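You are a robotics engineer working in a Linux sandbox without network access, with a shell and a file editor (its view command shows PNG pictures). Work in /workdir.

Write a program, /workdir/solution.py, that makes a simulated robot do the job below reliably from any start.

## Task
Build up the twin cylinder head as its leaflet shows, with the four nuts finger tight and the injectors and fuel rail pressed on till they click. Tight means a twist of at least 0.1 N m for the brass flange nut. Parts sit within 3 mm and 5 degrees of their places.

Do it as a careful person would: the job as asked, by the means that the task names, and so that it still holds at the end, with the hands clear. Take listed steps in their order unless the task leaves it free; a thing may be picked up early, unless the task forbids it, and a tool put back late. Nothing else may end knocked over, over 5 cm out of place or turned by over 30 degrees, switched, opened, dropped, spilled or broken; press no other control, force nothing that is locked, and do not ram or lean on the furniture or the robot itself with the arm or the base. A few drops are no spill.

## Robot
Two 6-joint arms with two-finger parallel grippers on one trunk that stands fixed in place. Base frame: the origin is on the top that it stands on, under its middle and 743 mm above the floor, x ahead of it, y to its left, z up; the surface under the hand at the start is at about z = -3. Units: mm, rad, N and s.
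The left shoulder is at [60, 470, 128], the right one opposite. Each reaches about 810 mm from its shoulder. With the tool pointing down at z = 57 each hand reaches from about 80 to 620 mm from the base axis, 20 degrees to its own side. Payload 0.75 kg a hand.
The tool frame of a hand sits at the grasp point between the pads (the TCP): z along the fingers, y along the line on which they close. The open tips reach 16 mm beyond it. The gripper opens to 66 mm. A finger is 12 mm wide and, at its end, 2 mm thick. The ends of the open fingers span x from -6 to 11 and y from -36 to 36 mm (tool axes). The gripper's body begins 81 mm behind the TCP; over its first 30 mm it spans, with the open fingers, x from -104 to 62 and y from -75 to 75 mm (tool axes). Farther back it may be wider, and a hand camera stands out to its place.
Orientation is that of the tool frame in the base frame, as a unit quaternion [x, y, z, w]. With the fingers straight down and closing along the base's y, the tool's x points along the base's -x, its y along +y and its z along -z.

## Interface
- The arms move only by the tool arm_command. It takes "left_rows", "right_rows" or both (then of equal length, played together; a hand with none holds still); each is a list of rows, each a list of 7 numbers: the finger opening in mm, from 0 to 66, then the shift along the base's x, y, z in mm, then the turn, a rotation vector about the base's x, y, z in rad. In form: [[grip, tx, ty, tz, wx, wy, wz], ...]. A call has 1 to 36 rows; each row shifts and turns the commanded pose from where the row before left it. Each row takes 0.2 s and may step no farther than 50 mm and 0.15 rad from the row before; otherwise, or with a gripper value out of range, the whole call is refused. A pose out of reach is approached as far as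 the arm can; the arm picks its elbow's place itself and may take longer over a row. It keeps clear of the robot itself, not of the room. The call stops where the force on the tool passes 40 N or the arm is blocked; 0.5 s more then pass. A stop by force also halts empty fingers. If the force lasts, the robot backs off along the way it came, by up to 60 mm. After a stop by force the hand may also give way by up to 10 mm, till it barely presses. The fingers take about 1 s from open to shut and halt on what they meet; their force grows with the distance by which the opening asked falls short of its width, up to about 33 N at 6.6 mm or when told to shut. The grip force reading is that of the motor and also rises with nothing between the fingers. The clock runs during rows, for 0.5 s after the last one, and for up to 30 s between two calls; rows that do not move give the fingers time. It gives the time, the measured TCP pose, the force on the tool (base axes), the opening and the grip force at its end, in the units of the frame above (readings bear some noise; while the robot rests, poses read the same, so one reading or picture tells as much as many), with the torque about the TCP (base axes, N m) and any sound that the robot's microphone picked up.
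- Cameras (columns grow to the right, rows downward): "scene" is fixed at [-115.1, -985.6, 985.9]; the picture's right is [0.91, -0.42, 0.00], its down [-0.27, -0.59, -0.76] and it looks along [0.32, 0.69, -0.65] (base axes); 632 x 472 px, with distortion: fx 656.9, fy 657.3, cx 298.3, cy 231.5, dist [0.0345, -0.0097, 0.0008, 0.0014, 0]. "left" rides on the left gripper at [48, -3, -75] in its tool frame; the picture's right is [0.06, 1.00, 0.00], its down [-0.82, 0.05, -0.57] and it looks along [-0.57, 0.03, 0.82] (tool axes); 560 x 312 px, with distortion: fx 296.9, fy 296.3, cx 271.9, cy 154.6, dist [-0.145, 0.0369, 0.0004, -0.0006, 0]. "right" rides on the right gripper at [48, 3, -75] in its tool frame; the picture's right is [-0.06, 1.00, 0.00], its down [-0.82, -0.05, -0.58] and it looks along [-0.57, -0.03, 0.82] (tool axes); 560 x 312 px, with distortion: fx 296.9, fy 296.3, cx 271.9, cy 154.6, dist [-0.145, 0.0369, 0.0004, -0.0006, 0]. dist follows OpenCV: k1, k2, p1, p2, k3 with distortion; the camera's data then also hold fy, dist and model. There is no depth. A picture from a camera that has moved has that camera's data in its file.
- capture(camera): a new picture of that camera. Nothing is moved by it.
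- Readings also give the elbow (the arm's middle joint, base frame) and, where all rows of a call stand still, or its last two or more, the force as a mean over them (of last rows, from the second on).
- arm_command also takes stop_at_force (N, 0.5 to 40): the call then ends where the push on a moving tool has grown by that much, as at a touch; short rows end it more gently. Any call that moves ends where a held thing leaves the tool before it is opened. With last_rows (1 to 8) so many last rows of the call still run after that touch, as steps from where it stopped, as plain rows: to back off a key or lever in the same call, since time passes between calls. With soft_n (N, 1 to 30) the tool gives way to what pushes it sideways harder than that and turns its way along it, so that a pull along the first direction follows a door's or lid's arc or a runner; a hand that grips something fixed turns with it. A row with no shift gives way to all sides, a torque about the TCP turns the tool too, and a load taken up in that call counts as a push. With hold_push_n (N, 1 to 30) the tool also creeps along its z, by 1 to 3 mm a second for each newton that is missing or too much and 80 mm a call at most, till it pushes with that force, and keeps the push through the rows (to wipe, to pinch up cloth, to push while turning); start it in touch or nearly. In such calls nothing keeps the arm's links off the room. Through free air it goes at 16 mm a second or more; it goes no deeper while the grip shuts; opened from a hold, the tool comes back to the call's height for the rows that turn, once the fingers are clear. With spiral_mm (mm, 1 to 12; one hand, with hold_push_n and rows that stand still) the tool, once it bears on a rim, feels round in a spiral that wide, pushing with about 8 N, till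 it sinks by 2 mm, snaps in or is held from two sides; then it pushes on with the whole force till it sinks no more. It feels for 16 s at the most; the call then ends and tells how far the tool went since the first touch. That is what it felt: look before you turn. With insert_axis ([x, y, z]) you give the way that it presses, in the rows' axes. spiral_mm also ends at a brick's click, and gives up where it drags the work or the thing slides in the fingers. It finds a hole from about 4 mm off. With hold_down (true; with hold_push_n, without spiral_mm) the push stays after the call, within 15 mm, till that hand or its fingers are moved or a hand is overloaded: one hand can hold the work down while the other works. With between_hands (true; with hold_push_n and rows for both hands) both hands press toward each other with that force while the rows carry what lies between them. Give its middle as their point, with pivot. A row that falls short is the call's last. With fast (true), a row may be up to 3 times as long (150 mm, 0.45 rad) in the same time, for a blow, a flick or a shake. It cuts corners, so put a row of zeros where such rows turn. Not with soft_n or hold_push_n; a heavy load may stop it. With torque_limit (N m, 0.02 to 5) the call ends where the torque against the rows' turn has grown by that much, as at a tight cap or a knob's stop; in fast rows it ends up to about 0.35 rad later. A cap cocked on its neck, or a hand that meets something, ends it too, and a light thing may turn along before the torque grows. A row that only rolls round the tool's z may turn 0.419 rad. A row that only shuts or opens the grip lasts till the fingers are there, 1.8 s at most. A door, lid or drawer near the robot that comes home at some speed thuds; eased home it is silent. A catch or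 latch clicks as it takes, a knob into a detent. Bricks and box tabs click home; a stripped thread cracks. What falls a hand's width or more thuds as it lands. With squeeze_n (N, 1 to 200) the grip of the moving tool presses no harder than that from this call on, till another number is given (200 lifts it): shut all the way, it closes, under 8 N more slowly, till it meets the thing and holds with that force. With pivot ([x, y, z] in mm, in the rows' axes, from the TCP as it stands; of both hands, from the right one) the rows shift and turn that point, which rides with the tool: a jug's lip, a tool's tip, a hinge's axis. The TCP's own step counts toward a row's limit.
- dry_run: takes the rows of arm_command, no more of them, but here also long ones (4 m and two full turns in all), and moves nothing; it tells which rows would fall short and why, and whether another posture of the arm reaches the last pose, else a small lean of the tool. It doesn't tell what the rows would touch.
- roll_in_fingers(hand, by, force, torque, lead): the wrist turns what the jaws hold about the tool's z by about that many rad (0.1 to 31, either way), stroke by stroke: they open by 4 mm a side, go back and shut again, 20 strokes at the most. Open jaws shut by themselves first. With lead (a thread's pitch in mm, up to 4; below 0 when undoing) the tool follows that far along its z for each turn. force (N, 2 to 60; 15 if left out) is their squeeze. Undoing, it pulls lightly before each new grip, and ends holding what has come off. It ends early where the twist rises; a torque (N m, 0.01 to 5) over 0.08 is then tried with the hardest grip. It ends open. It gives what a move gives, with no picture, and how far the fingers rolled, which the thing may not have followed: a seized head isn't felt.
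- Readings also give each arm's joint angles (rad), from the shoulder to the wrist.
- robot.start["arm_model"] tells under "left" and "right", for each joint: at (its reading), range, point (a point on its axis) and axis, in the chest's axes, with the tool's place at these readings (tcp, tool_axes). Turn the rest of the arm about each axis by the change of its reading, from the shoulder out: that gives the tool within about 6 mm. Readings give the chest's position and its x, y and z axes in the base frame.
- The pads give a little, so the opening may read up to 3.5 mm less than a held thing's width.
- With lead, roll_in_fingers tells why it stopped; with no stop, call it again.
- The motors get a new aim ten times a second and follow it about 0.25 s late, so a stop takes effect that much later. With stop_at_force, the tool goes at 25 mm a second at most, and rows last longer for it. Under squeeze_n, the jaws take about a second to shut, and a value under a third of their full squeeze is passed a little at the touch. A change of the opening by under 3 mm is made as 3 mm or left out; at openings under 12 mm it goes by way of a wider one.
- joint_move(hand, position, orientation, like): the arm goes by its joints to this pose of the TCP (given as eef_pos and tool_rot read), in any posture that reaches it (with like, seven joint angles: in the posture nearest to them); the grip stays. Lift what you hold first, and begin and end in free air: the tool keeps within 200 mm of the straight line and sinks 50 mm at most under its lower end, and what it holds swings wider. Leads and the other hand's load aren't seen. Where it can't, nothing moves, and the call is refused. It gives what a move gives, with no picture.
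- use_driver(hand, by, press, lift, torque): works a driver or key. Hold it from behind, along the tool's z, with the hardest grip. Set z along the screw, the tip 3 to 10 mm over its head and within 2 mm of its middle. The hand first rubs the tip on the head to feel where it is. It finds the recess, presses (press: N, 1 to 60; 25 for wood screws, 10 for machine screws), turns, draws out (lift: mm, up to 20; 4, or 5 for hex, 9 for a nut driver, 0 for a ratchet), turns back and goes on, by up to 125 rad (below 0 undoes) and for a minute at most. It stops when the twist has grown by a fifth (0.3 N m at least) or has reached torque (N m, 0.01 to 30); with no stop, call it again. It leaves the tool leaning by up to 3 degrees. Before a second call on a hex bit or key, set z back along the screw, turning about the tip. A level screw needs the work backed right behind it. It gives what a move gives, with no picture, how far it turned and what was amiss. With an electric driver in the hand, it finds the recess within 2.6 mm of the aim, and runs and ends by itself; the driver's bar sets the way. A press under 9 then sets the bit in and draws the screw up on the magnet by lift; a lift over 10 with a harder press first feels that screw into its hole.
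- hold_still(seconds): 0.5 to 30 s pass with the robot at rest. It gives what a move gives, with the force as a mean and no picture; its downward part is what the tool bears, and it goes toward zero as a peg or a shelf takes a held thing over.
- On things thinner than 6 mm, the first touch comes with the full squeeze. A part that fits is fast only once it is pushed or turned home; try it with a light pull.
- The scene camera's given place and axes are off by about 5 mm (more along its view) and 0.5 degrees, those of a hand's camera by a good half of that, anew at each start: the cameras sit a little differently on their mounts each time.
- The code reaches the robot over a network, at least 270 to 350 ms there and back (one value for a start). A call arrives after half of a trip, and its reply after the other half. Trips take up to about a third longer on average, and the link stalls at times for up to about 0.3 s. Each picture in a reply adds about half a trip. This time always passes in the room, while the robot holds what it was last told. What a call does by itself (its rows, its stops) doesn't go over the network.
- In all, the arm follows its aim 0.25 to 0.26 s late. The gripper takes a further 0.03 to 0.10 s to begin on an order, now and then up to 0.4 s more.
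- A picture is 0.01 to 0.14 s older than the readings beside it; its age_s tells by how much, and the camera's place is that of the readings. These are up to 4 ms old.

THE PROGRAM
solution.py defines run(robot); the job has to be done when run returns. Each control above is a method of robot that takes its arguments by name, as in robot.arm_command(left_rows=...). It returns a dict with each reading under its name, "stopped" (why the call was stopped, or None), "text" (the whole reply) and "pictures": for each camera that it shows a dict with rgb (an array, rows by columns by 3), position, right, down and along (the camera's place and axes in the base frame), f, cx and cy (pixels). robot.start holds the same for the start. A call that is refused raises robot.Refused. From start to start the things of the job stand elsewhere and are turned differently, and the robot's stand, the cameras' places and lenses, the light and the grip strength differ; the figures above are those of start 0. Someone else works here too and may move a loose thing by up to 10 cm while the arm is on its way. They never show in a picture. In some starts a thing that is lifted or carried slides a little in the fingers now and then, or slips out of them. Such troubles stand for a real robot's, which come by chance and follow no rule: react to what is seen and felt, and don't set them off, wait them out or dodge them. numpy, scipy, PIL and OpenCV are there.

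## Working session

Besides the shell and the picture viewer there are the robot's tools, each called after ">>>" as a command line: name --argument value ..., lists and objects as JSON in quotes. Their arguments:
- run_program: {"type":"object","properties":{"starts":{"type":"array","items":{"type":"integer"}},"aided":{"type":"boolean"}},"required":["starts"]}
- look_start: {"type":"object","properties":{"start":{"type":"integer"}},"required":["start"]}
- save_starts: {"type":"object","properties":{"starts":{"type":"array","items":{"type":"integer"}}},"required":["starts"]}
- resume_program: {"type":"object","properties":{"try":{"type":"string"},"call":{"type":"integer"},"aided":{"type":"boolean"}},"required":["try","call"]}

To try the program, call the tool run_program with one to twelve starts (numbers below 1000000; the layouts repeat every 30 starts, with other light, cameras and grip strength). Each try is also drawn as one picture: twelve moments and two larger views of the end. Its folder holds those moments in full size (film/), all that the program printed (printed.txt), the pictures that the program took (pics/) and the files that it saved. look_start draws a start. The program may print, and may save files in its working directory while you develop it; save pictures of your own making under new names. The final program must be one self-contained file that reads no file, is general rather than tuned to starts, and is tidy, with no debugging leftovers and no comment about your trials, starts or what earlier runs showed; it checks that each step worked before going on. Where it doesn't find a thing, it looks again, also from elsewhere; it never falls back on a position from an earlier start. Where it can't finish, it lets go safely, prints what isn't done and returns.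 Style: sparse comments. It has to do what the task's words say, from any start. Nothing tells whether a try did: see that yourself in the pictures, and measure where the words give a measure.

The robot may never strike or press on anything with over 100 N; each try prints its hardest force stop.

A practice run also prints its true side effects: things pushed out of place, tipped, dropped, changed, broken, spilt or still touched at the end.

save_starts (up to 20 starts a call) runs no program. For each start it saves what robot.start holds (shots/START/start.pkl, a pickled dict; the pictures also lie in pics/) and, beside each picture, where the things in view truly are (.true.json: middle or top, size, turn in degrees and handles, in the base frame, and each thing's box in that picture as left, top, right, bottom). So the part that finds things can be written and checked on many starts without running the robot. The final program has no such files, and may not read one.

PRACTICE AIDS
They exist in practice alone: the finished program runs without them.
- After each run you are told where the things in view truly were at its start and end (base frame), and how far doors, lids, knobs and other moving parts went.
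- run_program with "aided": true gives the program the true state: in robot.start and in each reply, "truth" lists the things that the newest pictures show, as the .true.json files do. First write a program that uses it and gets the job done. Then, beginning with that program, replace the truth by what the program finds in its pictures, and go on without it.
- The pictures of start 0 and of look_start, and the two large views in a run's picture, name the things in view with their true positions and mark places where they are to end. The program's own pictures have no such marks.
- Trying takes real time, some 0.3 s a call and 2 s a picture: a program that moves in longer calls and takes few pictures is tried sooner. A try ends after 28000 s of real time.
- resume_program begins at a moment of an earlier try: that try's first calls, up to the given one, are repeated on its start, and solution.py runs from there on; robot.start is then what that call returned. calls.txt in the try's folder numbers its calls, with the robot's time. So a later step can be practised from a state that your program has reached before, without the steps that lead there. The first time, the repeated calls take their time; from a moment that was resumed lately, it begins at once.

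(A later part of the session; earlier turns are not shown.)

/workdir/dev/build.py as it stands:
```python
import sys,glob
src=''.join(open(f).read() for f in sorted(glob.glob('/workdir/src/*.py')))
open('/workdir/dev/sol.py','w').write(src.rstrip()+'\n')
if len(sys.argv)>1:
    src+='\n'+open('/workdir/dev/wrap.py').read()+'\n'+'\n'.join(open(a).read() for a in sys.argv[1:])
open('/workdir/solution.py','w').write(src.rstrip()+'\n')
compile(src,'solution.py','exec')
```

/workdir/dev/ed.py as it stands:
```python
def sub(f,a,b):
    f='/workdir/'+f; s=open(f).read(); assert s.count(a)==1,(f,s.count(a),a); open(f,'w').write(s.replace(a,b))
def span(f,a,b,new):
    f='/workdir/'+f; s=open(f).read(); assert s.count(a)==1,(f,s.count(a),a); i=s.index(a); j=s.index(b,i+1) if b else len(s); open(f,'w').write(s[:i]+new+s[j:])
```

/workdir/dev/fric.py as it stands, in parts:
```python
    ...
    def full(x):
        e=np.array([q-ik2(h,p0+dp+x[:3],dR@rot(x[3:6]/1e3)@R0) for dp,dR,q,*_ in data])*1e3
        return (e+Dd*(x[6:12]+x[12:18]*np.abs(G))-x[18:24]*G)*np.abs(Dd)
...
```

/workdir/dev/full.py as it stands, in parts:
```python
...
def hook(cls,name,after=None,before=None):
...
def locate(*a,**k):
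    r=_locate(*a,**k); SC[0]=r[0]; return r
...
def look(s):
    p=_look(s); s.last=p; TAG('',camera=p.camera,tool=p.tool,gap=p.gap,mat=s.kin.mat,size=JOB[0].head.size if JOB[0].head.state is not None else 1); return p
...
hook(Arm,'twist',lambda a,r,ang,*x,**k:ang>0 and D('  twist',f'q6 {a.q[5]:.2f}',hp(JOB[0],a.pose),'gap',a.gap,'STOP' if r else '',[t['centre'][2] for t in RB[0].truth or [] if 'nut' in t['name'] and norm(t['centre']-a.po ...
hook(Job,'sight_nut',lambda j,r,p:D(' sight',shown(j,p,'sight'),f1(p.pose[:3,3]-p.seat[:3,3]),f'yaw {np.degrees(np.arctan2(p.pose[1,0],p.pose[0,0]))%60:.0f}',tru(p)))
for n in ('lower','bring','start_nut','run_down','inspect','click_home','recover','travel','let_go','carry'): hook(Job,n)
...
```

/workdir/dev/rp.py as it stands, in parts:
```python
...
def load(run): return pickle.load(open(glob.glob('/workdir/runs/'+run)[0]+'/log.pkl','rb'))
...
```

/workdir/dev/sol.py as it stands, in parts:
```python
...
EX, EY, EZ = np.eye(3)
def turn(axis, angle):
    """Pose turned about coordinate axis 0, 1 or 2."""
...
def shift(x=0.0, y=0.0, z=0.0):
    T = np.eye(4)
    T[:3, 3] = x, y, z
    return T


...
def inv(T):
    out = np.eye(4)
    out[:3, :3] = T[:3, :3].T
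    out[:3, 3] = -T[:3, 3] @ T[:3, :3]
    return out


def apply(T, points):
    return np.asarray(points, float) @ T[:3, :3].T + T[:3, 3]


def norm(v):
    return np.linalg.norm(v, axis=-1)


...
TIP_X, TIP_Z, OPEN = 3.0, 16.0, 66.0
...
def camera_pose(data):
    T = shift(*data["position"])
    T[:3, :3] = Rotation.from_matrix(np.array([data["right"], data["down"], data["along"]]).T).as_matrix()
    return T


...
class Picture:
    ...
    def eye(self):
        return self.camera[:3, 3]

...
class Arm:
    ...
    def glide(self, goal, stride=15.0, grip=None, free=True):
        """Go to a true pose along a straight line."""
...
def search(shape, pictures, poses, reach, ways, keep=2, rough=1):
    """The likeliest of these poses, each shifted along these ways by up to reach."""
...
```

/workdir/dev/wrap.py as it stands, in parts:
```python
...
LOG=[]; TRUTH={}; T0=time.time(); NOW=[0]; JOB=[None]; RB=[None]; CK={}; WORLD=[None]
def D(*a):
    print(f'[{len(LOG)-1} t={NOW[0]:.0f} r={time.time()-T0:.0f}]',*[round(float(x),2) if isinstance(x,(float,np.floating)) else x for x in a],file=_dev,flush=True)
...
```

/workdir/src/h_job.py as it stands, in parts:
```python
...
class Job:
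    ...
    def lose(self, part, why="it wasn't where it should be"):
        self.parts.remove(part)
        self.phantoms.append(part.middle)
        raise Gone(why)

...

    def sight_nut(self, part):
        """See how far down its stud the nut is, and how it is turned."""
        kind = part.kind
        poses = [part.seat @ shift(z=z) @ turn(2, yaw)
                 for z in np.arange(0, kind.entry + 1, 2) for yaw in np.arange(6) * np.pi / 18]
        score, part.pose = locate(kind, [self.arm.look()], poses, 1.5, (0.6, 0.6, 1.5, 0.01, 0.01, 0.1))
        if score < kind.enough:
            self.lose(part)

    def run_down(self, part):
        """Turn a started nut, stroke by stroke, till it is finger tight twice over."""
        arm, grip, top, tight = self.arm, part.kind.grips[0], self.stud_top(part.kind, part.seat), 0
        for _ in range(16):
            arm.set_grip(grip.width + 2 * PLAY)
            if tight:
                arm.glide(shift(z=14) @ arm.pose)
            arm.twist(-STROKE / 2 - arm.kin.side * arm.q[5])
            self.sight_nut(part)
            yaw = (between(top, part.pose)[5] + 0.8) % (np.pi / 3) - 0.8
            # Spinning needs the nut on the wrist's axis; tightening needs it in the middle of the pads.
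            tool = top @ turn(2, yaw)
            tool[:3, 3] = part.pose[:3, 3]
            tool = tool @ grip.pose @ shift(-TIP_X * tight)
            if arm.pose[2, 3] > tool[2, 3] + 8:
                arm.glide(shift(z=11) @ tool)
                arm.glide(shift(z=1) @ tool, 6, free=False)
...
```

View /workdir/v/a.jpg

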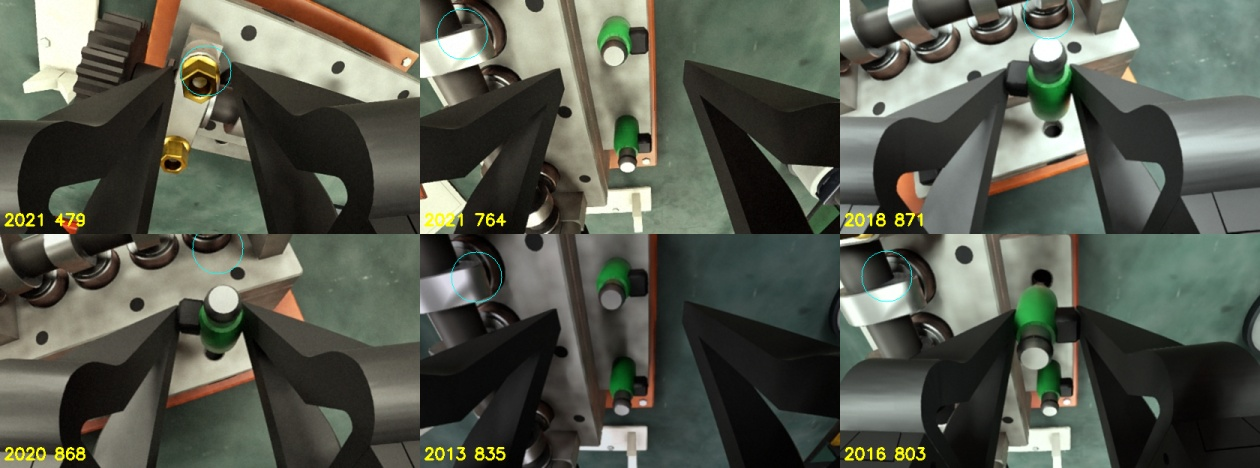

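>>> run_program --starts '[2026,2027,2028,2029,2030,2031,2032,2033]'

```text
start 2026: the program ran to its end; ended at 1623 s after 838 calls; force stops 0; side effects: none; picture: runs/049_start2026/film.png
truly, at the start (base frame, mm): shimmed tappet middle [179.0, 229.0, 13.0], turned -128.0 degrees; shimmed tappet middle [551.0, 373.0, 13.0], turned 18.0 degrees; shimmed tappet middle [521.0, 112.0, 13.0], turned -112.0 degrees; shimmed tappet middle [403.0, 399.0, 13.0], turned 3.0 degrees; camshaft middle [410.0, 270.0, 41.0], turned 179.0 degrees; cam bearing cap middle [401.0, -117.0, 9.0], turned -78.0 degrees; cam bearing cap middle [381.0, -215.0, 9.0], turned 163.0 degrees; brass flange nut middle [609.0, -202.0, 6.0], turned -77.0 degrees; brass flange nut middle [160.0, -213.0, 6.0], turned 163.0 degrees; brass flange nut middle [246.0, -256.0, 6.0], turned -99.0 degrees; brass flange nut middle [204.0, 65.0, 6.0], turned 31.0 degrees; port injector middle [77.0, -62.0, 9.0], turned 98.0 degrees; port injector middle [96.0, -283.0, 9.0], turned -177.0 degrees; fuel rail middle [432.0, -388.0, 10.0], turned 17.0 degrees
truly, at the end (base frame, mm): shimmed tappet middle [367.0, 68.0, 81.0], turned 117.0 degrees; shimmed tappet middle [365.0, -16.0, 81.0], turned -21.0 degrees; shimmed tappet middle [367.0, 109.0, 81.0], turned 17.0 degrees; shimmed tappet middle [366.0, 24.0, 81.0], turned 138.0 degrees; camshaft middle [367.0, 66.0, 113.0], turned -91.0 degrees; cam bearing cap middle [364.0, -53.0, 123.0], turned 89.0 degrees; cam bearing cap middle [369.0, 145.0, 123.0], turned -90.0 degrees; brass flange nut middle [389.0, -54.0, 140.0], turned -85.0 degrees; brass flange nut middle [340.0, -53.0, 140.0], turned -70.0 degrees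; brass flange nut middle [392.0, 145.0, 140.0], turned 54.0 degrees; brass flange nut middle [344.0, 146.0, 140.0], turned 6.0 degrees; port injector middle [283.0, 90.0, 65.0], turned -93.0 degrees; port injector middle [282.0, 5.0, 65.0], turned -93.0 degrees; fuel rail middle [287.0, 47.0, 103.0], turned 89.0 degrees; long lead boot middle [307.0, 526.0, 9.0], turned -1.0 degrees; long lead boot middle [349.0, 533.0, 9.0], turned -1.0 degrees
The cylinder head is built up.

start 2027: the program ran to its end; ended at 1524 s after 775 calls; force stops 1, the hardest at 40 N; side effects: none; picture: runs/049_start2027/film.png
truly, at the start (base frame, mm): shimmed tappet middle [452.0, 95.0, 11.0], turned 86.0 degrees; shimmed tappet middle [395.0, 382.0, 11.0], turned -98.0 degrees; shimmed tappet middle [399.0, 87.0, 11.0], turned 97.0 degrees; shimmed tappet middle [165.0, 288.0, 11.0], turned -3.0 degrees; camshaft middle [360.0, 170.0, 35.0], turned 177.0 degrees; cam bearing cap middle [220.0, -326.0, 7.0], turned -29.0 degrees; cam bearing cap middle [455.0, -210.0, 7.0], turned -65.0 degrees; brass flange nut middle [99.0, -44.0, 5.0], turned 139.0 degrees; brass flange nut middle [190.0, 29.0, 5.0], turned -29.0 degrees; brass flange nut middle [277.0, -230.0, 5.0], turned 144.0 degrees; brass flange nut middle [280.0, -471.0, 5.0], turned 168.0 degrees; port injector middle [391.0, -51.0, 7.0], turned -13.0 degrees; port injector middle [345.0, -241.0, 7.0], turned 29.0 degrees; fuel rail middle [371.0, -512.0, 8.0], turned 121.0 degrees; cylinder head leaflet middle [626.0, -72.0, 130.0], turned -93.0 degrees; long lead boot middle [313.0, 435.0, 9.0], turned -3.0 degrees
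truly, at the end (base frame, mm): shimmed tappet middle [309.0, 2.0, 71.0], turned 84.0 degrees; shimmed tappet middle [308.0, -33.0, 71.0], turned 89.0 degrees; shimmed tappet middle [305.0, -72.0, 71.0], turned -170.0 degrees; camshaft middle [308.0, -34.0, 98.0], turned -93.0 degrees; cam bearing cap middle [312.0, 35.0, 107.0], turned 86.0 degrees; cam bearing cap middle [301.0, -139.0, 107.0], turned 86.0 degrees; brass flange nut middle [280.0, -138.0, 122.0], turned -93.0 degrees; brass flange nut middle [333.0, 33.0, 122.0], turned 139.0 degrees; brass flange nut middle [322.0, -141.0, 122.0], turned -168.0 degrees; brass flange nut middle [290.0, 36.0, 122.0], turned 37.0 degrees; port injector middle [231.0, -85.0, 56.0], turned -92.0 degrees; port injector middle [235.0, -11.0, 56.0], turned -92.0 degrees; fuel rail middle [237.0, -48.0, 90.0], turned 86.0 degrees; long lead boot middle [313.0, 435.0, 9.0], turned -3.0 degrees; long lead boot middle [271.0, 430.0, 9.0], turned -3.0 degrees; long lead boot middle [229.0, 440.0, 9.0], turned -3.0 degrees
The cylinder head is built up.

start 2028: the program ran to its end; ended at 1596 s after 820 calls; force stops 0; side effects: none; picture: runs/049_start2028/film.png
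truly, at the start (base frame, mm): shimmed tappet middle [404.0, 291.0, 10.0], turned -121.0 degrees; shimmed tappet middle [545.0, 49.0, 10.0], turned 82.0 degrees; shimmed tappet middle [193.0, 209.0, 10.0], turned 149.0 degrees; shimmed tappet middle [472.0, 359.0, 10.0], turned 145.0 degrees; camshaft middle [402.0, 215.0, 35.0], turned 180.0 degrees; cam bearing cap middle [494.0, -100.0, 7.0], turned -110.0 degrees; cam bearing cap middle [471.0, 22.0, 7.0], turned -73.0 degrees; brass flange nut middle [219.0, 5.0, 4.0], turned -155.0 degrees; brass flange nut middle [443.0, -384.0, 4.0], turned -172.0 degrees; brass flange nut middle [155.0, -39.0, 4.0], turned 127.0 degrees; port injector middle [264.0, -154.0, 7.0], turned 90.0 degrees; port injector middle [546.0, -219.0, 7.0], turned 41.0 degrees; fuel rail middle [429.0, -292.0, 8.0], turned -92.0 degrees; cylinder head leaflet middle [684.0, -20.0, 129.0], turned -89.0 degrees; long lead boot middle [298.0, 469.0, 8.0], turned 0.0 degrees; long lead boot middle [340.0, 477.0, 8.0], turned 0.0 degrees
truly, at the end (base frame, mm): shimmed tappet middle [362.0, 9.0, 72.0], turned 144.0 degrees; shimmed tappet middle [361.0, 46.0, 72.0], turned 20.0 degrees; shimmed tappet middle [361.0, -66.0, 72.0], turned 68.0 degrees; shimmed tappet middle [362.0, -30.0, 72.0], turned -115.0 degrees; camshaft middle [362.0, 9.0, 100.0], turned -90.0 degrees; cam bearing cap middle [361.0, 79.0, 109.0], turned 91.0 degrees; cam bearing cap middle [361.0, -99.0, 109.0], turned 89.0 degrees; brass flange nut middle [383.0, -99.0, 124.0], turned -166.0 degrees; brass flange nut middle [384.0, 79.0, 124.0], turned 34.0 degrees; brass flange nut middle [340.0, -99.0, 124.0], turned 28.0 degrees; brass flange nut middle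 [340.0, 79.0, 124.0], turned -140.0 degrees; port injector middle [287.0, 28.0, 57.0], turned -91.0 degrees; port injector middle [286.0, -48.0, 57.0], turned -90.0 degrees; fuel rail middle [291.0, -10.0, 91.0], turned 90.0 degrees; long lead boot middle [298.0, 469.0, 8.0], turned 0.0 degrees; long lead boot middle [340.0, 477.0, 8.0], turned 0.0 degrees
The cylinder head is built up.

start 2029: the program ran to its end; ended at 1698 s after 880 calls; force stops 0; side effects: none; picture: runs/049_start2029/film.png
truly, at the start (base frame, mm): shimmed tappet middle [192.0, 263.0, 5.0], turned -131.0 degrees; shimmed tappet middle [103.0, 196.0, 5.0], turned 80.0 degrees; shimmed tappet middle [279.0, 417.0, 5.0], turned 126.0 degrees; shimmed tappet middle [298.0, 335.0, 5.0], turned -111.0 degrees; camshaft middle [402.0, 348.0, 18.0], turned 88.0 degrees; cam bearing cap middle [503.0, -178.0, 2.0], turned 32.0 degrees; cam bearing cap middle [164.0, -253.0, 2.0], turned 108.0 degrees; brass flange nut middle [189.0, -316.0, -1.0], turned 86.0 degrees; brass flange nut middle [222.0, -456.0, -1.0], turned -68.0 degrees; brass flange nut middle [360.0, -372.0, -1.0], turned 29.0 degrees; port injector middle [182.0, -379.0, 2.0], turned -135.0 degrees; port injector middle [381.0, -130.0, 3.0], turned 73.0 degrees; fuel rail middle [479.0, -353.0, 3.0], turned -42.0 degrees; cylinder head leaflet middle [626.0, 83.0, 119.0], turned -88.0 degrees
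truly, at the end (base frame, mm): shimmed tappet middle [319.0, -43.0, 68.0], turned 98.0 degrees; shimmed tappet middle [322.0, 34.0, 68.0], turned -20.0 degrees; shimmed tappet middle [324.0, 72.0, 68.0], turned -81.0 degrees; shimmed tappet middle [320.0, -6.0, 68.0], turned 147.0 degrees; camshaft middle [322.0, 34.0, 97.0], turned -93.0 degrees; cam bearing cap middle [317.0, -77.0, 107.0], turned 87.0 degrees; cam bearing cap middle [325.0, 106.0, 107.0], turned 88.0 degrees; brass flange nut middle [304.0, 107.0, 122.0], turned -130.0 degrees; brass flange nut middle [339.0, -78.0, 122.0], turned -29.0 degrees; brass flange nut middle [295.0, -76.0, 122.0], turned 105.0 degrees; brass flange nut middle [348.0, 104.0, 122.0], turned 44.0 degrees; port injector middle [242.0, -21.0, 53.0], turned -93.0 degrees; port injector middle [246.0, 57.0, 53.0], turned -92.0 degrees; fuel rail middle [249.0, 18.0, 88.0], turned 87.0 degrees; long lead boot middle [322.0, 502.0, 3.0], turned -3.0 degrees; long lead boot middle [279.0, 496.0, 3.0], turned -3.0 degrees
The cylinder head is built up.

start 2030: the program ran to its end; ended at 1604 s after 794 calls; force stops 0; side effects: none; picture: runs/049_start2030/film.png
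truly, at the start (base frame, mm): shimmed tappet middle [469.0, 337.0, 4.0], turned -107.0 degrees; shimmed tappet middle [520.0, 104.0, 4.0], turned -16.0 degrees; shimmed tappet middle [233.0, 313.0, 4.0], turned -96.0 degrees; shimmed tappet middle [594.0, 228.0, 4.0], turned 113.0 degrees; camshaft middle [341.0, 205.0, 31.0], turned -175.0 degrees; cam bearing cap middle [141.0, -1.0, 0.0], turned 53.0 degrees; cam bearing cap middle [82.0, -151.0, 0.0], turned -22.0 degrees; brass flange nut middle [391.0, -354.0, -3.0], turned -98.0 degrees; brass flange nut middle [403.0, -271.0, -3.0], turned 94.0 degrees; brass flange nut middle [131.0, -107.0, -3.0], turned -75.0 degrees; brass flange nut middle [327.0, -245.0, -3.0], turned 143.0 degrees; port injector middle [451.0, -60.0, 0.0], turned -35.0 degrees; port injector middle [627.0, -302.0, 0.0], turned -99.0 degrees; fuel rail middle [205.0, -323.0, 1.0], turned -174.0 degrees; long lead boot middle [310.0, 451.0, 0.0], turned -4.0 degrees; long lead boot middle [353.0, 457.0, 0.0], turned -4.0 degrees
truly, at the end (base frame, mm): shimmed tappet middle [342.0, -91.0, 70.0], turned 77.0 degrees; shimmed tappet middle [348.0, -10.0, 70.0], turned -123.0 degrees; shimmed tappet middle [345.0, -52.0, 70.0], turned -9.0 degrees; shimmed tappet middle [350.0, 29.0, 70.0], turned -97.0 degrees; camshaft middle [348.0, -12.0, 100.0], turned -94.0 degrees; cam bearing cap middle [353.0, 64.0, 110.0], turned 87.0 degrees; cam bearing cap middle [341.0, -127.0, 110.0], turned -94.0 degrees; brass flange nut middle [317.0, -125.0, 126.0], turned -14.0 degrees; brass flange nut middle [364.0, -128.0, 126.0], turned 153.0 degrees; brass flange nut middle [329.0, 66.0, 126.0], turned -125.0 degrees; brass flange nut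 middle [376.0, 63.0, 126.0], turned -24.0 degrees; port injector middle [263.0, -66.0, 54.0], turned -96.0 degrees; port injector middle [268.0, 15.0, 54.0], turned -94.0 degrees; fuel rail middle [270.0, -26.0, 90.0], turned 87.0 degrees; long lead boot middle [353.0, 457.0, 0.0], turned -4.0 degrees; long lead boot middle [310.0, 451.0, 0.0], turned -4.0 degrees
The cylinder head is built up.

start 2031: the program ran to its end; ended at 1597 s after 844 calls; force stops 0; side effects: none; picture: runs/049_start2031/film.png
truly, at the start (base frame, mm): shimmed tappet middle [489.0, 469.0, 11.0], turned 82.0 degrees; shimmed tappet middle [362.0, 325.0, 11.0], turned 94.0 degrees; shimmed tappet middle [537.0, 144.0, 11.0], turned 154.0 degrees; shimmed tappet middle [702.0, 271.0, 11.0], turned 134.0 degrees; camshaft middle [455.0, 293.0, 23.0], turned -82.0 degrees; cam bearing cap middle [470.0, 70.0, 7.0], turned -168.0 degrees; cam bearing cap middle [514.0, -22.0, 7.0], turned -25.0 degrees; brass flange nut middle [132.0, -168.0, 4.0], turned 50.0 degrees; brass flange nut middle [453.0, -125.0, 4.0], turned -125.0 degrees; brass flange nut middle [423.0, -186.0, 4.0], turned 28.0 degrees; brass flange nut middle [174.0, -244.0, 4.0], turned 108.0 degrees; port injector middle [514.0, -234.0, 7.0], turned -59.0 degrees; port injector middle [254.0, -271.0, 7.0], turned -4.0 degrees; fuel rail middle [226.0, -85.0, 8.0], turned -22.0 degrees; cylinder head leaflet middle [684.0, 3.0, 136.0], turned -96.0 degrees; long lead boot middle [352.0, 520.0, 8.0], turned -6.0 degrees
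truly, at the end (base frame, mm): shimmed tappet middle [368.0, 57.0, 73.0], turned -161.0 degrees; shimmed tappet middle [360.0, -19.0, 73.0], turned -30.0 degrees; shimmed tappet middle [364.0, 17.0, 73.0], turned -10.0 degrees; camshaft middle [368.0, 56.0, 102.0], turned -96.0 degrees; cam bearing cap middle [376.0, 127.0, 111.0], turned -97.0 degrees; cam bearing cap middle [356.0, -53.0, 111.0], turned -97.0 degrees; brass flange nut middle [354.0, 130.0, 127.0], turned 88.0 degrees; brass flange nut middle [334.0, -51.0, 127.0], turned -106.0 degrees; port injector middle [286.0, 7.0, 58.0], turned -94.0 degrees; port injector middle [294.0, 84.0, 58.0], turned -97.0 degrees; fuel rail middle [294.0, 45.0, 93.0], turned 84.0 degrees; long lead boot middle [352.0, 520.0, 8.0], turned -6.0 degrees; long lead boot middle [311.0, 533.0, 8.0], turned -6.0 degrees; long lead boot middle [395.0, 524.0, 8.0], turned -6.0 degrees; long lead boot middle [269.0, 529.0, 8.0], turned -6.0 degrees
The cylinder head is built up.

start 2032: the program ran to its end; ended at 1629 s after 836 calls; force stops 0; side effects: none; picture: runs/049_start2032/film.png
truly, at the start (base frame, mm): shimmed tappet middle [511.0, 390.0, 10.0], turned 128.0 degrees; shimmed tappet middle [227.0, 217.0, 10.0], turned 94.0 degrees; shimmed tappet middle [414.0, 358.0, 10.0], turned -179.0 degrees; shimmed tappet middle [170.0, 263.0, 10.0], turned -65.0 degrees; camshaft middle [427.0, 184.0, 22.0], turned 121.0 degrees; cam bearing cap middle [608.0, -293.0, 7.0], turned 111.0 degrees; cam bearing cap middle [199.0, -98.0, 7.0], turned -78.0 degrees; brass flange nut middle [224.0, 52.0, 4.0], turned 121.0 degrees; brass flange nut middle [85.0, -253.0, 4.0], turned -11.0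 degrees; brass flange nut middle [396.0, -448.0, 4.0], turned -131.0 degrees; brass flange nut middle [356.0, -454.0, 4.0], turned -19.0 degrees; port injector middle [494.0, -179.0, 7.0], turned -157.0 degrees; port injector middle [313.0, -367.0, 7.0], turned 174.0 degrees; fuel rail middle [341.0, -272.0, 8.0], turned -20.0 degrees
truly, at the end (base frame, mm): shimmed tappet middle [366.0, -96.0, 78.0], turned 8.0 degrees; shimmed tappet middle [369.0, -13.0, 78.0], turned -54.0 degrees; shimmed tappet middle [368.0, -56.0, 78.0], turned -121.0 degrees; shimmed tappet middle [369.0, 27.0, 78.0], turned 85.0 degrees; camshaft middle [369.0, -14.0, 109.0], turned -91.0 degrees; cam bearing cap middle [366.0, -132.0, 119.0], turned -91.0 degrees; cam bearing cap middle [370.0, 63.0, 119.0], turned -91.0 degrees; brass flange nut middle [347.0, 63.0, 135.0], turned -49.0 degrees; brass flange nut middle [394.0, 62.0, 135.0], turned 79.0 degrees; brass flange nut middle [390.0, -132.0, 135.0], turned 54.0 degrees; brass flange nut middle [342.0, -131.0, 135.0], turned -171.0 degrees; port injector middle [285.0, -74.0, 61.0], turned -93.0 degrees; port injector middle [287.0, 9.0, 61.0], turned -90.0 degrees; fuel rail middle [290.0, -33.0, 99.0], turned 89.0 degrees; long lead boot middle [313.0, 446.0, 7.0], turned -1.0 degrees; long lead boot middle [355.0, 453.0, 7.0], turned -1.0 degrees
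The cylinder head is built up.

start 2033: the program ran to its end; ended at 4921 s after 2220 calls; force stops 2, the hardest at 50 N; side effects: none; picture: runs/049_start2033/film.png
truly, at the start (base frame, mm): shimmed tappet middle [469.0, 70.0, 8.0], turned -169.0 degrees; shimmed tappet middle [215.0, 371.0, 8.0], turned 131.0 degrees; shimmed tappet middle [386.0, 473.0, 8.0], turned -101.0 degrees; shimmed tappet middle [503.0, 251.0, 8.0], turned -165.0 degrees; camshaft middle [301.0, 247.0, 20.0], turned 14.0 degrees; cam bearing cap middle [399.0, -124.0, 5.0], turned 18.0 degrees; cam bearing cap middle [278.0, -155.0, 5.0], turned 103.0 degrees; brass flange nut middle [181.0, 69.0, 2.0], turned 20.0 degrees; brass flange nut middle [166.0, -142.0, 2.0], turned 148.0 degrees; brass flange nut middle [176.0, -48.0, 2.0], turned 46.0 degrees; brass flange nut middle [297.0, -229.0, 2.0], turned -157.0 degrees; port injector middle [122.0, 14.0, 5.0], turned 177.0 degrees; port injector middle [173.0, -212.0, 5.0], turned -107.0 degrees; fuel rail middle [473.0, -388.0, 6.0], turned 126.0 degrees; cylinder head leaflet middle [649.0, 65.0, 127.0], turned -89.0 degrees
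truly, at the end (base frame, mm): shimmed tappet middle [330.0, 42.0, 69.0], turned 69.0 degrees; shimmed tappet middle [329.0, 117.0, 69.0], turned 66.0 degrees; shimmed tappet middle [330.0, 6.0, 69.0], turned 121.0 degrees; shimmed tappet middle [329.0, 81.0, 69.0], turned 56.0 degrees; camshaft middle [329.0, 79.0, 97.0], turned -89.0 degrees; cam bearing cap middle [330.0, -27.0, 106.0], turned -89.0 degrees; cam bearing cap middle [328.0, 150.0, 106.0], turned 91.0 degrees; brass flange nut middle [350.0, 150.0, 121.0], turned 9.0 degrees; brass flange nut middle [309.0, -27.0, 121.0], turned 59.0 degrees; brass flange nut middle [307.0, 150.0, 121.0], turned -48.0 degrees; brass flange nut middle [271.0, -253.0, 2.0], turned 118.0 degrees; port injector middle [122.0, 14.0, 5.0], turned 177.0 degrees; port injector middle [173.0, -212.0, 5.0], turned -107.0 degrees; fuel rail middle [473.0, -388.0, 6.0], turned 126.0 degrees; long lead boot middle [302.0, 548.0, 6.0], turned 1.0 degrees; long lead boot middle [260.0, 540.0, 6.0], turned 1.0 degrees
Stopped (nut: the arm was blocked). Not fitted: 2 x nut, 2 x injector, 1 x fuel rail.
```

```bash
cd /workdir && ls runs/049_start2033 && ls runs/049_start2033/pics/*.png | sed 's|.*/||; s/.png//; s/_left/L/; s/_right/R/' | sort -n | tr '\n' ' ' | cut -c1-1500
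```

```text
calls.txt
film
film.png
pics
printed.txt
solution.py
000L 000R 000_scene 004L 006L 009L 011L 014L 016L 019L 021L 024L 026L 029L 033L 035L 038L 040L 043L 045L 048L 050L 056R 058R 061R 063R 066R 068R 071R 073R 076R 078R 081R 084R 087R 090R 092R 095R 097R 100R 102R 107L 109L 114L 119L 124L 129L 131L 134L 136L 144L 150L 157L 162L 164L 166L 169L 173L 178L 182L 186L 189L 191L 193L 198L 201L 209L 213L 215L 218L 220L 228L 230L 234L 244L 251L 253L 257R 259R 265R 268R 277L 279L 285L 289L 294L 298L 300L 304R 310R 312R 314R 318L 321R 323R 326R 328R 332R 336R 343R 347R 349R 352L 354L 359L 364L 374L 382L 388L 396L 404L 412L 419L 426L 432L 441L 450L 463L 465L 470L 475L 485L 491L 497L 505L 511L 517L 524L 531L 539L 552R 554R 556R 558R 561R 567R 571R 585R 596R 603R 609R 616R 625R 633R 640R 642R 644R 647L 649L 651L 654L 657R 659R 661R 663R 665R 667R 669R 671R 673R 676L 678L 680L 682L 685L 687L 689L 691L 694R 696R 698R 700R 702R 704R 706R 709R 711R 713R 716L 718L 720L 722L 725R 727R 729R 731R 733R 735R 738R 740R 742R 745L 747L 749L 751L 753L 755L 757L 759L 762R 764R 767R 769R 771R 773R 780R 783R 793R 802R 815R 828R 839R 849R 860R 862R 865L 867L 869L 872R 874R 876R 878R 880R 882R 884R 886R 888R 890R 894L 896L 898L 900L 902L 904L 906L 908L 910L 913R 915R 917R 919R 921R 923R 927R 929R 934R 938R 946R 959R 969R 981R 990R 999R 1010R 1012R 1015L 1017L 1020L 1022L 1025R 1027R 1029R 1031R 1033R 1035R 1037R 1039R 1041R 1043R 1046L 1048L 1050L 1052L 1054L 1056L 1058L 1060L 1063R 1066R 1068R 1070R 1072R 1074R 1080R 1084R 1096R 1106R 1118R 1132R 1145R 1157R 11
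```

View /workdir/runs/049_start2033/film.png

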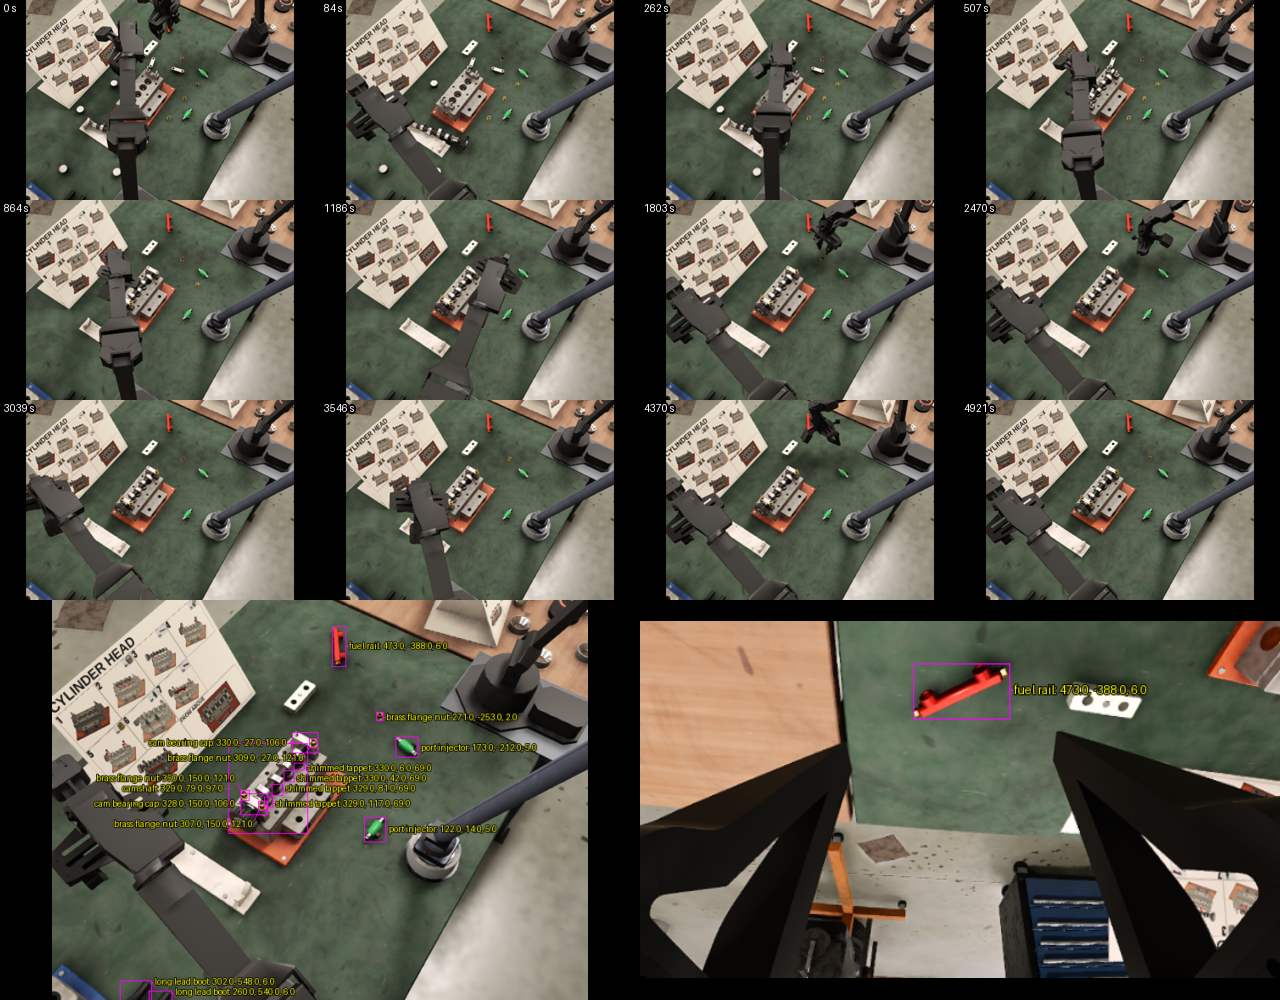

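```bash
cd /workdir && python3 - <<'E'
import cv2,numpy as np
ims=[]
for n in (571,585,596,603,609,616,625,633,780,783,793,802):
    im=cv2.imread(f'runs/049_start2033/pics/{n}_right.png')[20:200,150:400].copy(); cv2.putText(im,str(n),(5,170),0,.6,(0,255,255),2); ims.append(im)
cv2.imwrite('v/a.jpg',cv2.resize(np.vstack([np.hstack(ims[i:i+4]) for i in range(0,12,4)]),None,fx=1.15,fy=1.15))
E
python3 dev/build.py dev/full.py
```

```text
(no output)
```

View /workdir/v/a.jpg

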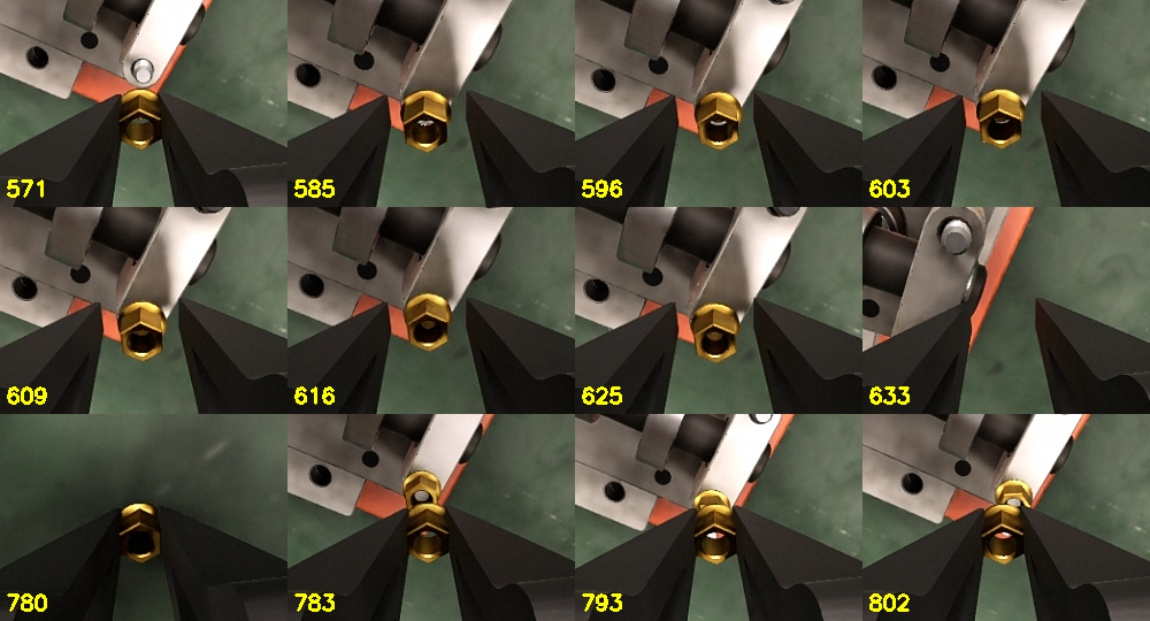

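```bash
cd /workdir && python3 - <<'E'
import json,numpy as np,sys
sys.path.insert(0,'dev'); from sol import *
np.set_printoptions(precision=1,suppress=True)
M=np.eye(4); M[:3,3]=[48,3,-75]; M[:3,:3]=Rotation.from_matrix(np.array([[-.06,1,0],[-.82,-.05,-.58],[-.57,-.03,.82]]).T).as_matrix()
for n in (585,596,603,609,616,625,633):
    d=json.load(open(f'runs/049_start2033/pics/{n}_right.json')); T=camera_pose(d)@inv(M); print(n,T[:3,3],np.degrees(T[:2,2]),np.degrees(np.arctan2(T[1,0],T[0,0])).round(),{k:v for k,v in d.items() if k in('t','time')})
E
grep -n capture runs/049_start2033/calls.txt | awk '{print NR+3, $0}' | sed -n '128,137p' | cut -c1-50; ls runs/049_start2033/pics/*.png | sed 's|.*/||' | sort -n | grep -n "^625\|^633"
for d in runs/039_* runs/040_* runs/044_* runs/046_*; do grep -h "twist.*STOP" $d/dev.txt; done | sed -E 's/.*q6 [-0-9.]+ \[([^]]*)\] gap ([0-9.]+).*/\1 \2/' | python3 -c "
import sys,numpy as np
a=np.array([l.split() for l in sys.stdin],float); d=np.hypot(abs(a[:,0])-23.1,abs(a[:,1])-94); print(len(d),np.percentile(d,[10,50,75,90,95,100]).round(1),'gap0',(a[:,3]<5).sum(), np.sort(d)[-15:].round(1))"
```

```text
585 [306.5 -34.4 137.7] [-1.3 -1. ] 30.0 {}
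596 [308.8 -31.5 142.5] [-1.  -0.4] 29.0 {}
603 [307.9 -33.6 139.6] [-1.3 -1. ] 29.0 {}
609 [308.7 -32.2 138. ] [-1.3 -0.6] 29.0 {}
616 [307.9 -32.9 140.8] [-0.9 -0.8] 29.0 {}
625 [309.5 -31.9 135.9] [-1.3 -1.1] 29.0 {}
633 [329.3 -54.7 129.4] [-0.2 -4. ] 26.0 {}
131 500:500 1000.4 s capture
132 502:502 1003.6 s capture
133 504:504 1006.3 s capture
134 506:506 1009.4 s capture
135 508:508 1011.8 s capture
136 514:514 1018.5 s capture
137 518:518 1033.3 s capture
138 532:532 1057.1 s capture
139 542:542 1073.5 s capture
140 549:549 1086.5 s capture
143:625_right.png
144:633_right.png
270 [ 1.7  3.6  4.7  6.2  8.8 11.4] gap0 12 [ 8.8  8.8  9.   9.2  9.8 10.1 10.2 10.3 10.5 10.5 10.8 11.  11.2 11.2
 11.4]
```

```bash
cd /workdir && grep -n capture runs/049_start2033/calls.txt | awk '{print NR+3, $0}' | sed -n '139,142p' | cut -c1-50; sed -n 570,586p runs/049_start2033/calls.txt | tr '\n' ';'; cat > solution.py <<'E'
def run(robot):
    s=robot.start
    print({k:s[k] for k in s if k.startswith('right_') and 'elbow' not in k and 'rot' not in k or k in('stopped','heard')})
E
```

```text
142 562:562 1111.0 s capture
143 570:570 1124.8 s capture
144 578:578 1138.6 s capture
145 585:585 1155.5 s capture
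570 1124.8 s capture;571 1126.1 s arm_command;572 1127.3 s arm_command;573 1128.3 s arm_command;574 1129.6 s arm_command;575 1133.0 s arm_command;576 1134.7 s arm_command;577 1138.1 s arm_command;578 1138.6 s capture;579 1139.9 s arm_command;580 1141.6 s arm_command;581 1143.5 s arm_command;582 1145.4 s arm_command;583 1153.5 s arm_command;584 1155.1 s arm_command;585 1155.5 s capture;586 1158.6 s arm_command;
```

>>> resume_program --try "049_start2033" --call 575

```text
start 2033: the program ran to its end; ended at 1133 s after 0 calls; force stops 0; side effects: ch nut1 is still touched; picture: runs/050_start2033/film.png
truly, at the start (base frame, mm): shimmed tappet middle [469.0, 70.0, 8.0], turned -169.0 degrees; shimmed tappet middle [215.0, 371.0, 8.0], turned 131.0 degrees; shimmed tappet middle [386.0, 473.0, 8.0], turned -101.0 degrees; shimmed tappet middle [503.0, 251.0, 8.0], turned -165.0 degrees; camshaft middle [301.0, 247.0, 20.0], turned 14.0 degrees; cam bearing cap middle [399.0, -124.0, 5.0], turned 18.0 degrees; cam bearing cap middle [278.0, -155.0, 5.0], turned 103.0 degrees; brass flange nut middle [181.0, 69.0, 2.0], turned 20.0 degrees; brass flange nut middle [166.0, -142.0, 2.0], turned 148.0 degrees; brass flange nut middle [176.0, -48.0, 2.0], turned 46.0 degrees; brass flange nut middle [297.0, -229.0, 2.0], turned -157.0 degrees; port injector middle [122.0, 14.0, 5.0], turned 177.0 degrees; port injector middle [173.0, -212.0, 5.0], turned -107.0 degrees; fuel rail middle [473.0, -388.0, 6.0], turned 126.0 degrees; cylinder head leaflet middle [649.0, 65.0, 127.0], turned -89.0 degrees
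truly, at the end (base frame, mm): shimmed tappet middle [330.0, 42.0, 69.0], turned 69.0 degrees; shimmed tappet middle [329.0, 117.0, 69.0], turned 66.0 degrees; shimmed tappet middle [330.0, 6.0, 69.0], turned 121.0 degrees; shimmed tappet middle [329.0, 81.0, 69.0], turned 56.0 degrees; camshaft middle [329.0, 79.0, 97.0], turned -89.0 degrees; cam bearing cap middle [330.0, -26.0, 106.0], turned -89.0 degrees; cam bearing cap middle [328.0, 150.0, 106.0], turned 91.0 degrees; brass flange nut middle [350.0, 150.0, 121.0], turned 9.0 degrees; brass flange nut middle [309.0, -27.0, 122.0], turned 91.0 degrees; brass flange nut middle [307.0, 150.0, 121.0], turned -48.0 degrees; brass flange nut middle [297.0, -229.0, 2.0], turned -157.0 degrees; port injector middle [122.0, 14.0, 5.0], turned 177.0 degrees; port injector middle [173.0, -212.0, 5.0], turned -107.0 degrees; fuel rail middle [473.0, -388.0, 6.0], turned 126.0 degrees; cylinder head leaflet middle [649.0, 65.0, 127.0], turned -89.0 degrees; long lead boot middle [302.0, 548.0, 6.0], turned 1.0 degrees
{'stopped': None, 'right_eef_pos': [310.1, -33.1, 132.0], 'right_force': [1.4, -0.2, 9.7], 'right_moment': [-0.01, -0.02, 0.01], 'right_finger_gap': 14.8, 'right_grasp_force': 32.7, 'right_joint angles': [1.049, 0.56, 0.0, 1.073, 0.007, 1.538, 2.602]}
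```

>>> resume_program --try "049_start2033" --call 577

```text
start 2033: the program ran to its end; ended at 1138 s after 0 calls; force stops 0; side effects: ch cap0 is still touched; picture: runs/051_start2033/film.png
truly, at the start (base frame, mm): shimmed tappet middle [469.0, 70.0, 8.0], turned -169.0 degrees; shimmed tappet middle [215.0, 371.0, 8.0], turned 131.0 degrees; shimmed tappet middle [386.0, 473.0, 8.0], turned -101.0 degrees; shimmed tappet middle [503.0, 251.0, 8.0], turned -165.0 degrees; camshaft middle [301.0, 247.0, 20.0], turned 14.0 degrees; cam bearing cap middle [399.0, -124.0, 5.0], turned 18.0 degrees; cam bearing cap middle [278.0, -155.0, 5.0], turned 103.0 degrees; brass flange nut middle [181.0, 69.0, 2.0], turned 20.0 degrees; brass flange nut middle [166.0, -142.0, 2.0], turned 148.0 degrees; brass flange nut middle [176.0, -48.0, 2.0], turned 46.0 degrees; brass flange nut middle [297.0, -229.0, 2.0], turned -157.0 degrees; port injector middle [122.0, 14.0, 5.0], turned 177.0 degrees; port injector middle [173.0, -212.0, 5.0], turned -107.0 degrees; fuel rail middle [473.0, -388.0, 6.0], turned 126.0 degrees; cylinder head leaflet middle [649.0, 65.0, 127.0], turned -89.0 degrees
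truly, at the end (base frame, mm): shimmed tappet middle [330.0, 42.0, 69.0], turned 69.0 degrees; shimmed tappet middle [329.0, 117.0, 69.0], turned 66.0 degrees; shimmed tappet middle [330.0, 6.0, 69.0], turned 121.0 degrees; shimmed tappet middle [329.0, 81.0, 69.0], turned 56.0 degrees; camshaft middle [329.0, 79.0, 97.0], turned -89.0 degrees; cam bearing cap middle [330.0, -26.0, 106.0], turned -89.0 degrees; cam bearing cap middle [328.0, 150.0, 106.0], turned 91.0 degrees; brass flange nut middle [350.0, 150.0, 121.0], turned 9.0 degrees; brass flange nut middle [309.0, -27.0, 122.0], turned 91.0 degrees; brass flange nut middle [307.0, 150.0, 121.0], turned -48.0 degrees; brass flange nut middle [297.0, -229.0, 2.0], turned -157.0 degrees; port injector middle [122.0, 14.0, 5.0], turned 177.0 degrees; port injector middle [173.0, -212.0, 5.0], turned -107.0 degrees; fuel rail middle [473.0, -388.0, 6.0], turned 126.0 degrees; cylinder head leaflet middle [649.0, 65.0, 127.0], turned -89.0 degrees; long lead boot middle [302.0, 548.0, 6.0], turned 1.0 degrees
{'stopped': None, 'right_eef_pos': [331.1, -53.3, 128.9], 'right_force': [6.0, -20.6, 6.0], 'right_moment': [-0.13, -0.05, -0.17], 'right_finger_gap': 20.5, 'right_grasp_force': 0.1, 'right_joint angles': [1.009, 0.56, 0.0, 1.086, -0.037, 1.557, -2.59]}
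```

```bash
cd /workdir && python3 - <<'E'
import glob,re,numpy as np
A=[];S=[]
for d in sorted(g for r in('039','040','044','046') for g in glob.glob(f'runs/{r}_*')):
    T=open(d+'/dev.txt').read().splitlines(); k=[float(l.split('HEAD [')[1].split(']')[0].split()[-1])/100 for l in T if 'HEAD' in l]
    if not k: continue
    k=k[0]; s=None
    for i,l in enumerate(T):
        if ' sight ' in l: s=float(re.search(r'sight \S+ \[\S+ \S+ (\S+)\]',l)[1])
        if 'install' in l: s=None
        m=re.search(r'twist q6 \S+ \[\S+ \S+ (\S+)\] gap (\S+) (STOP)?',l)
        if m and s is not None and not m[3]:
            tip=(float(m[1])-47.4)*k-16; bad='passed its' in T[i+1] or 'blocked' in T[i+1]
            A.append((tip,tip-max(s-1.04*k,0),float(m[2])-12*k,bad))
            if bad: print(d[-3:],round(tip,1),m[2])
A=np.array(A); np.set_printoptions(precision=1,suppress=True)
q=[0,.2,1,5,25,50,75,95,99,100]
print(len(A),'tip over cap',np.percentile(A[:,0],q),'\ntip over nut bottom',np.percentile(A[:,1],q),'\ngap',np.percentile(A[:,2],q),[(t,int((A[:,0]<t).sum())) for t in(1,1.5,2,2.5,3)])
E
```

```text
144 5.1 11.3
176 3.7 11.2
779 tip over cap [ 1.6  2.2  2.5  3.6  5.5  7.1  8.5 11.  12.5 68.1] 
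tip over nut bottom [-0.1  0.9  1.6  2.6  3.7  4.4  5.1  6.5  8.1 68.1] 
gap [-0.1 -0.1 -0.1 -0.1 -0.   0.1  0.2  0.3  2.8 13.1] [(1, 0), (1.5, 0), (2, 1), (2.5, 8), (3, 20)]
```

```bash
cd /workdir && python3 - <<'E'
import sys; sys.path.insert(0,'dev')
from ed import *
span('src/h_job.py','    def sight_nut(self, part):','    def run_down(','''    def sight_nut(self, part, top):
        """See how far down its stud the nut is and how it is turned; where it isn't seen, look from higher up."""
        arm, kind = self.arm, part.kind
        poses = [part.seat @ shift(z=z) @ turn(2, yaw)
                 for z in np.arange(0, kind.entry + 1, 2) for yaw in np.arange(6) * np.pi / 18]
        for height in 0, 15, 35:
            if height:
                arm.glide(shift(z=20) @ arm.pose, 8, free=False)
                arm.glide(shift(z=height) @ top @ kind.grips[0].pose, 8)
            score, pose = locate(kind, [arm.look()], poses, 1.5, (0.6, 0.6, 1.5, 0.01, 0.01, 0.1))
            if score > kind.enough:
                part.pose = pose
                return
        self.lose(part)

''')
sub('src/h_job.py','''            if tight:
                arm.glide(shift(z=14) @ arm.pose)
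''','''            tips = apply(arm.pose, TIP_Z * EZ) - part.seat[:3, 3]
            if tight or tips[2] < (14 if norm(tips[:2]) > 3.5 else 2.5):  # they could catch on the nut or the cap
                arm.glide(shift(z=14) @ arm.pose)
''')
sub('src/h_job.py','self.sight_nut(part)','self.sight_nut(part, top)')
sub('dev/full.py',"hook(Job,'sight_nut',lambda j,r,p:","hook(Job,'sight_nut',lambda j,r,p,top:")
E
cat > dev/e12.py <<'E'
_sight=Job.sight_nut; _rs=np.random.default_rng(5)
def sight_nut(j,p,top):
    if _rs.random()<0.15:
        a=_rs.random()*6.28; D('INJECT aside'); j.arm.glide(shift(z=14)@j.arm.pose); j.arm.glide(j.arm.pose@shift(-12*abs(np.cos(a)),28*np.sign(np.sin(a)),0))
    n=len(LOG); _sight(j,p,top)
    if len(LOG)>n+1: D('RELOOK',len(LOG)-n)
Job.sight_nut=sight_nut
E
python3 dev/build.py dev/full.py dev/e12.py
```

```text
(no output)
```

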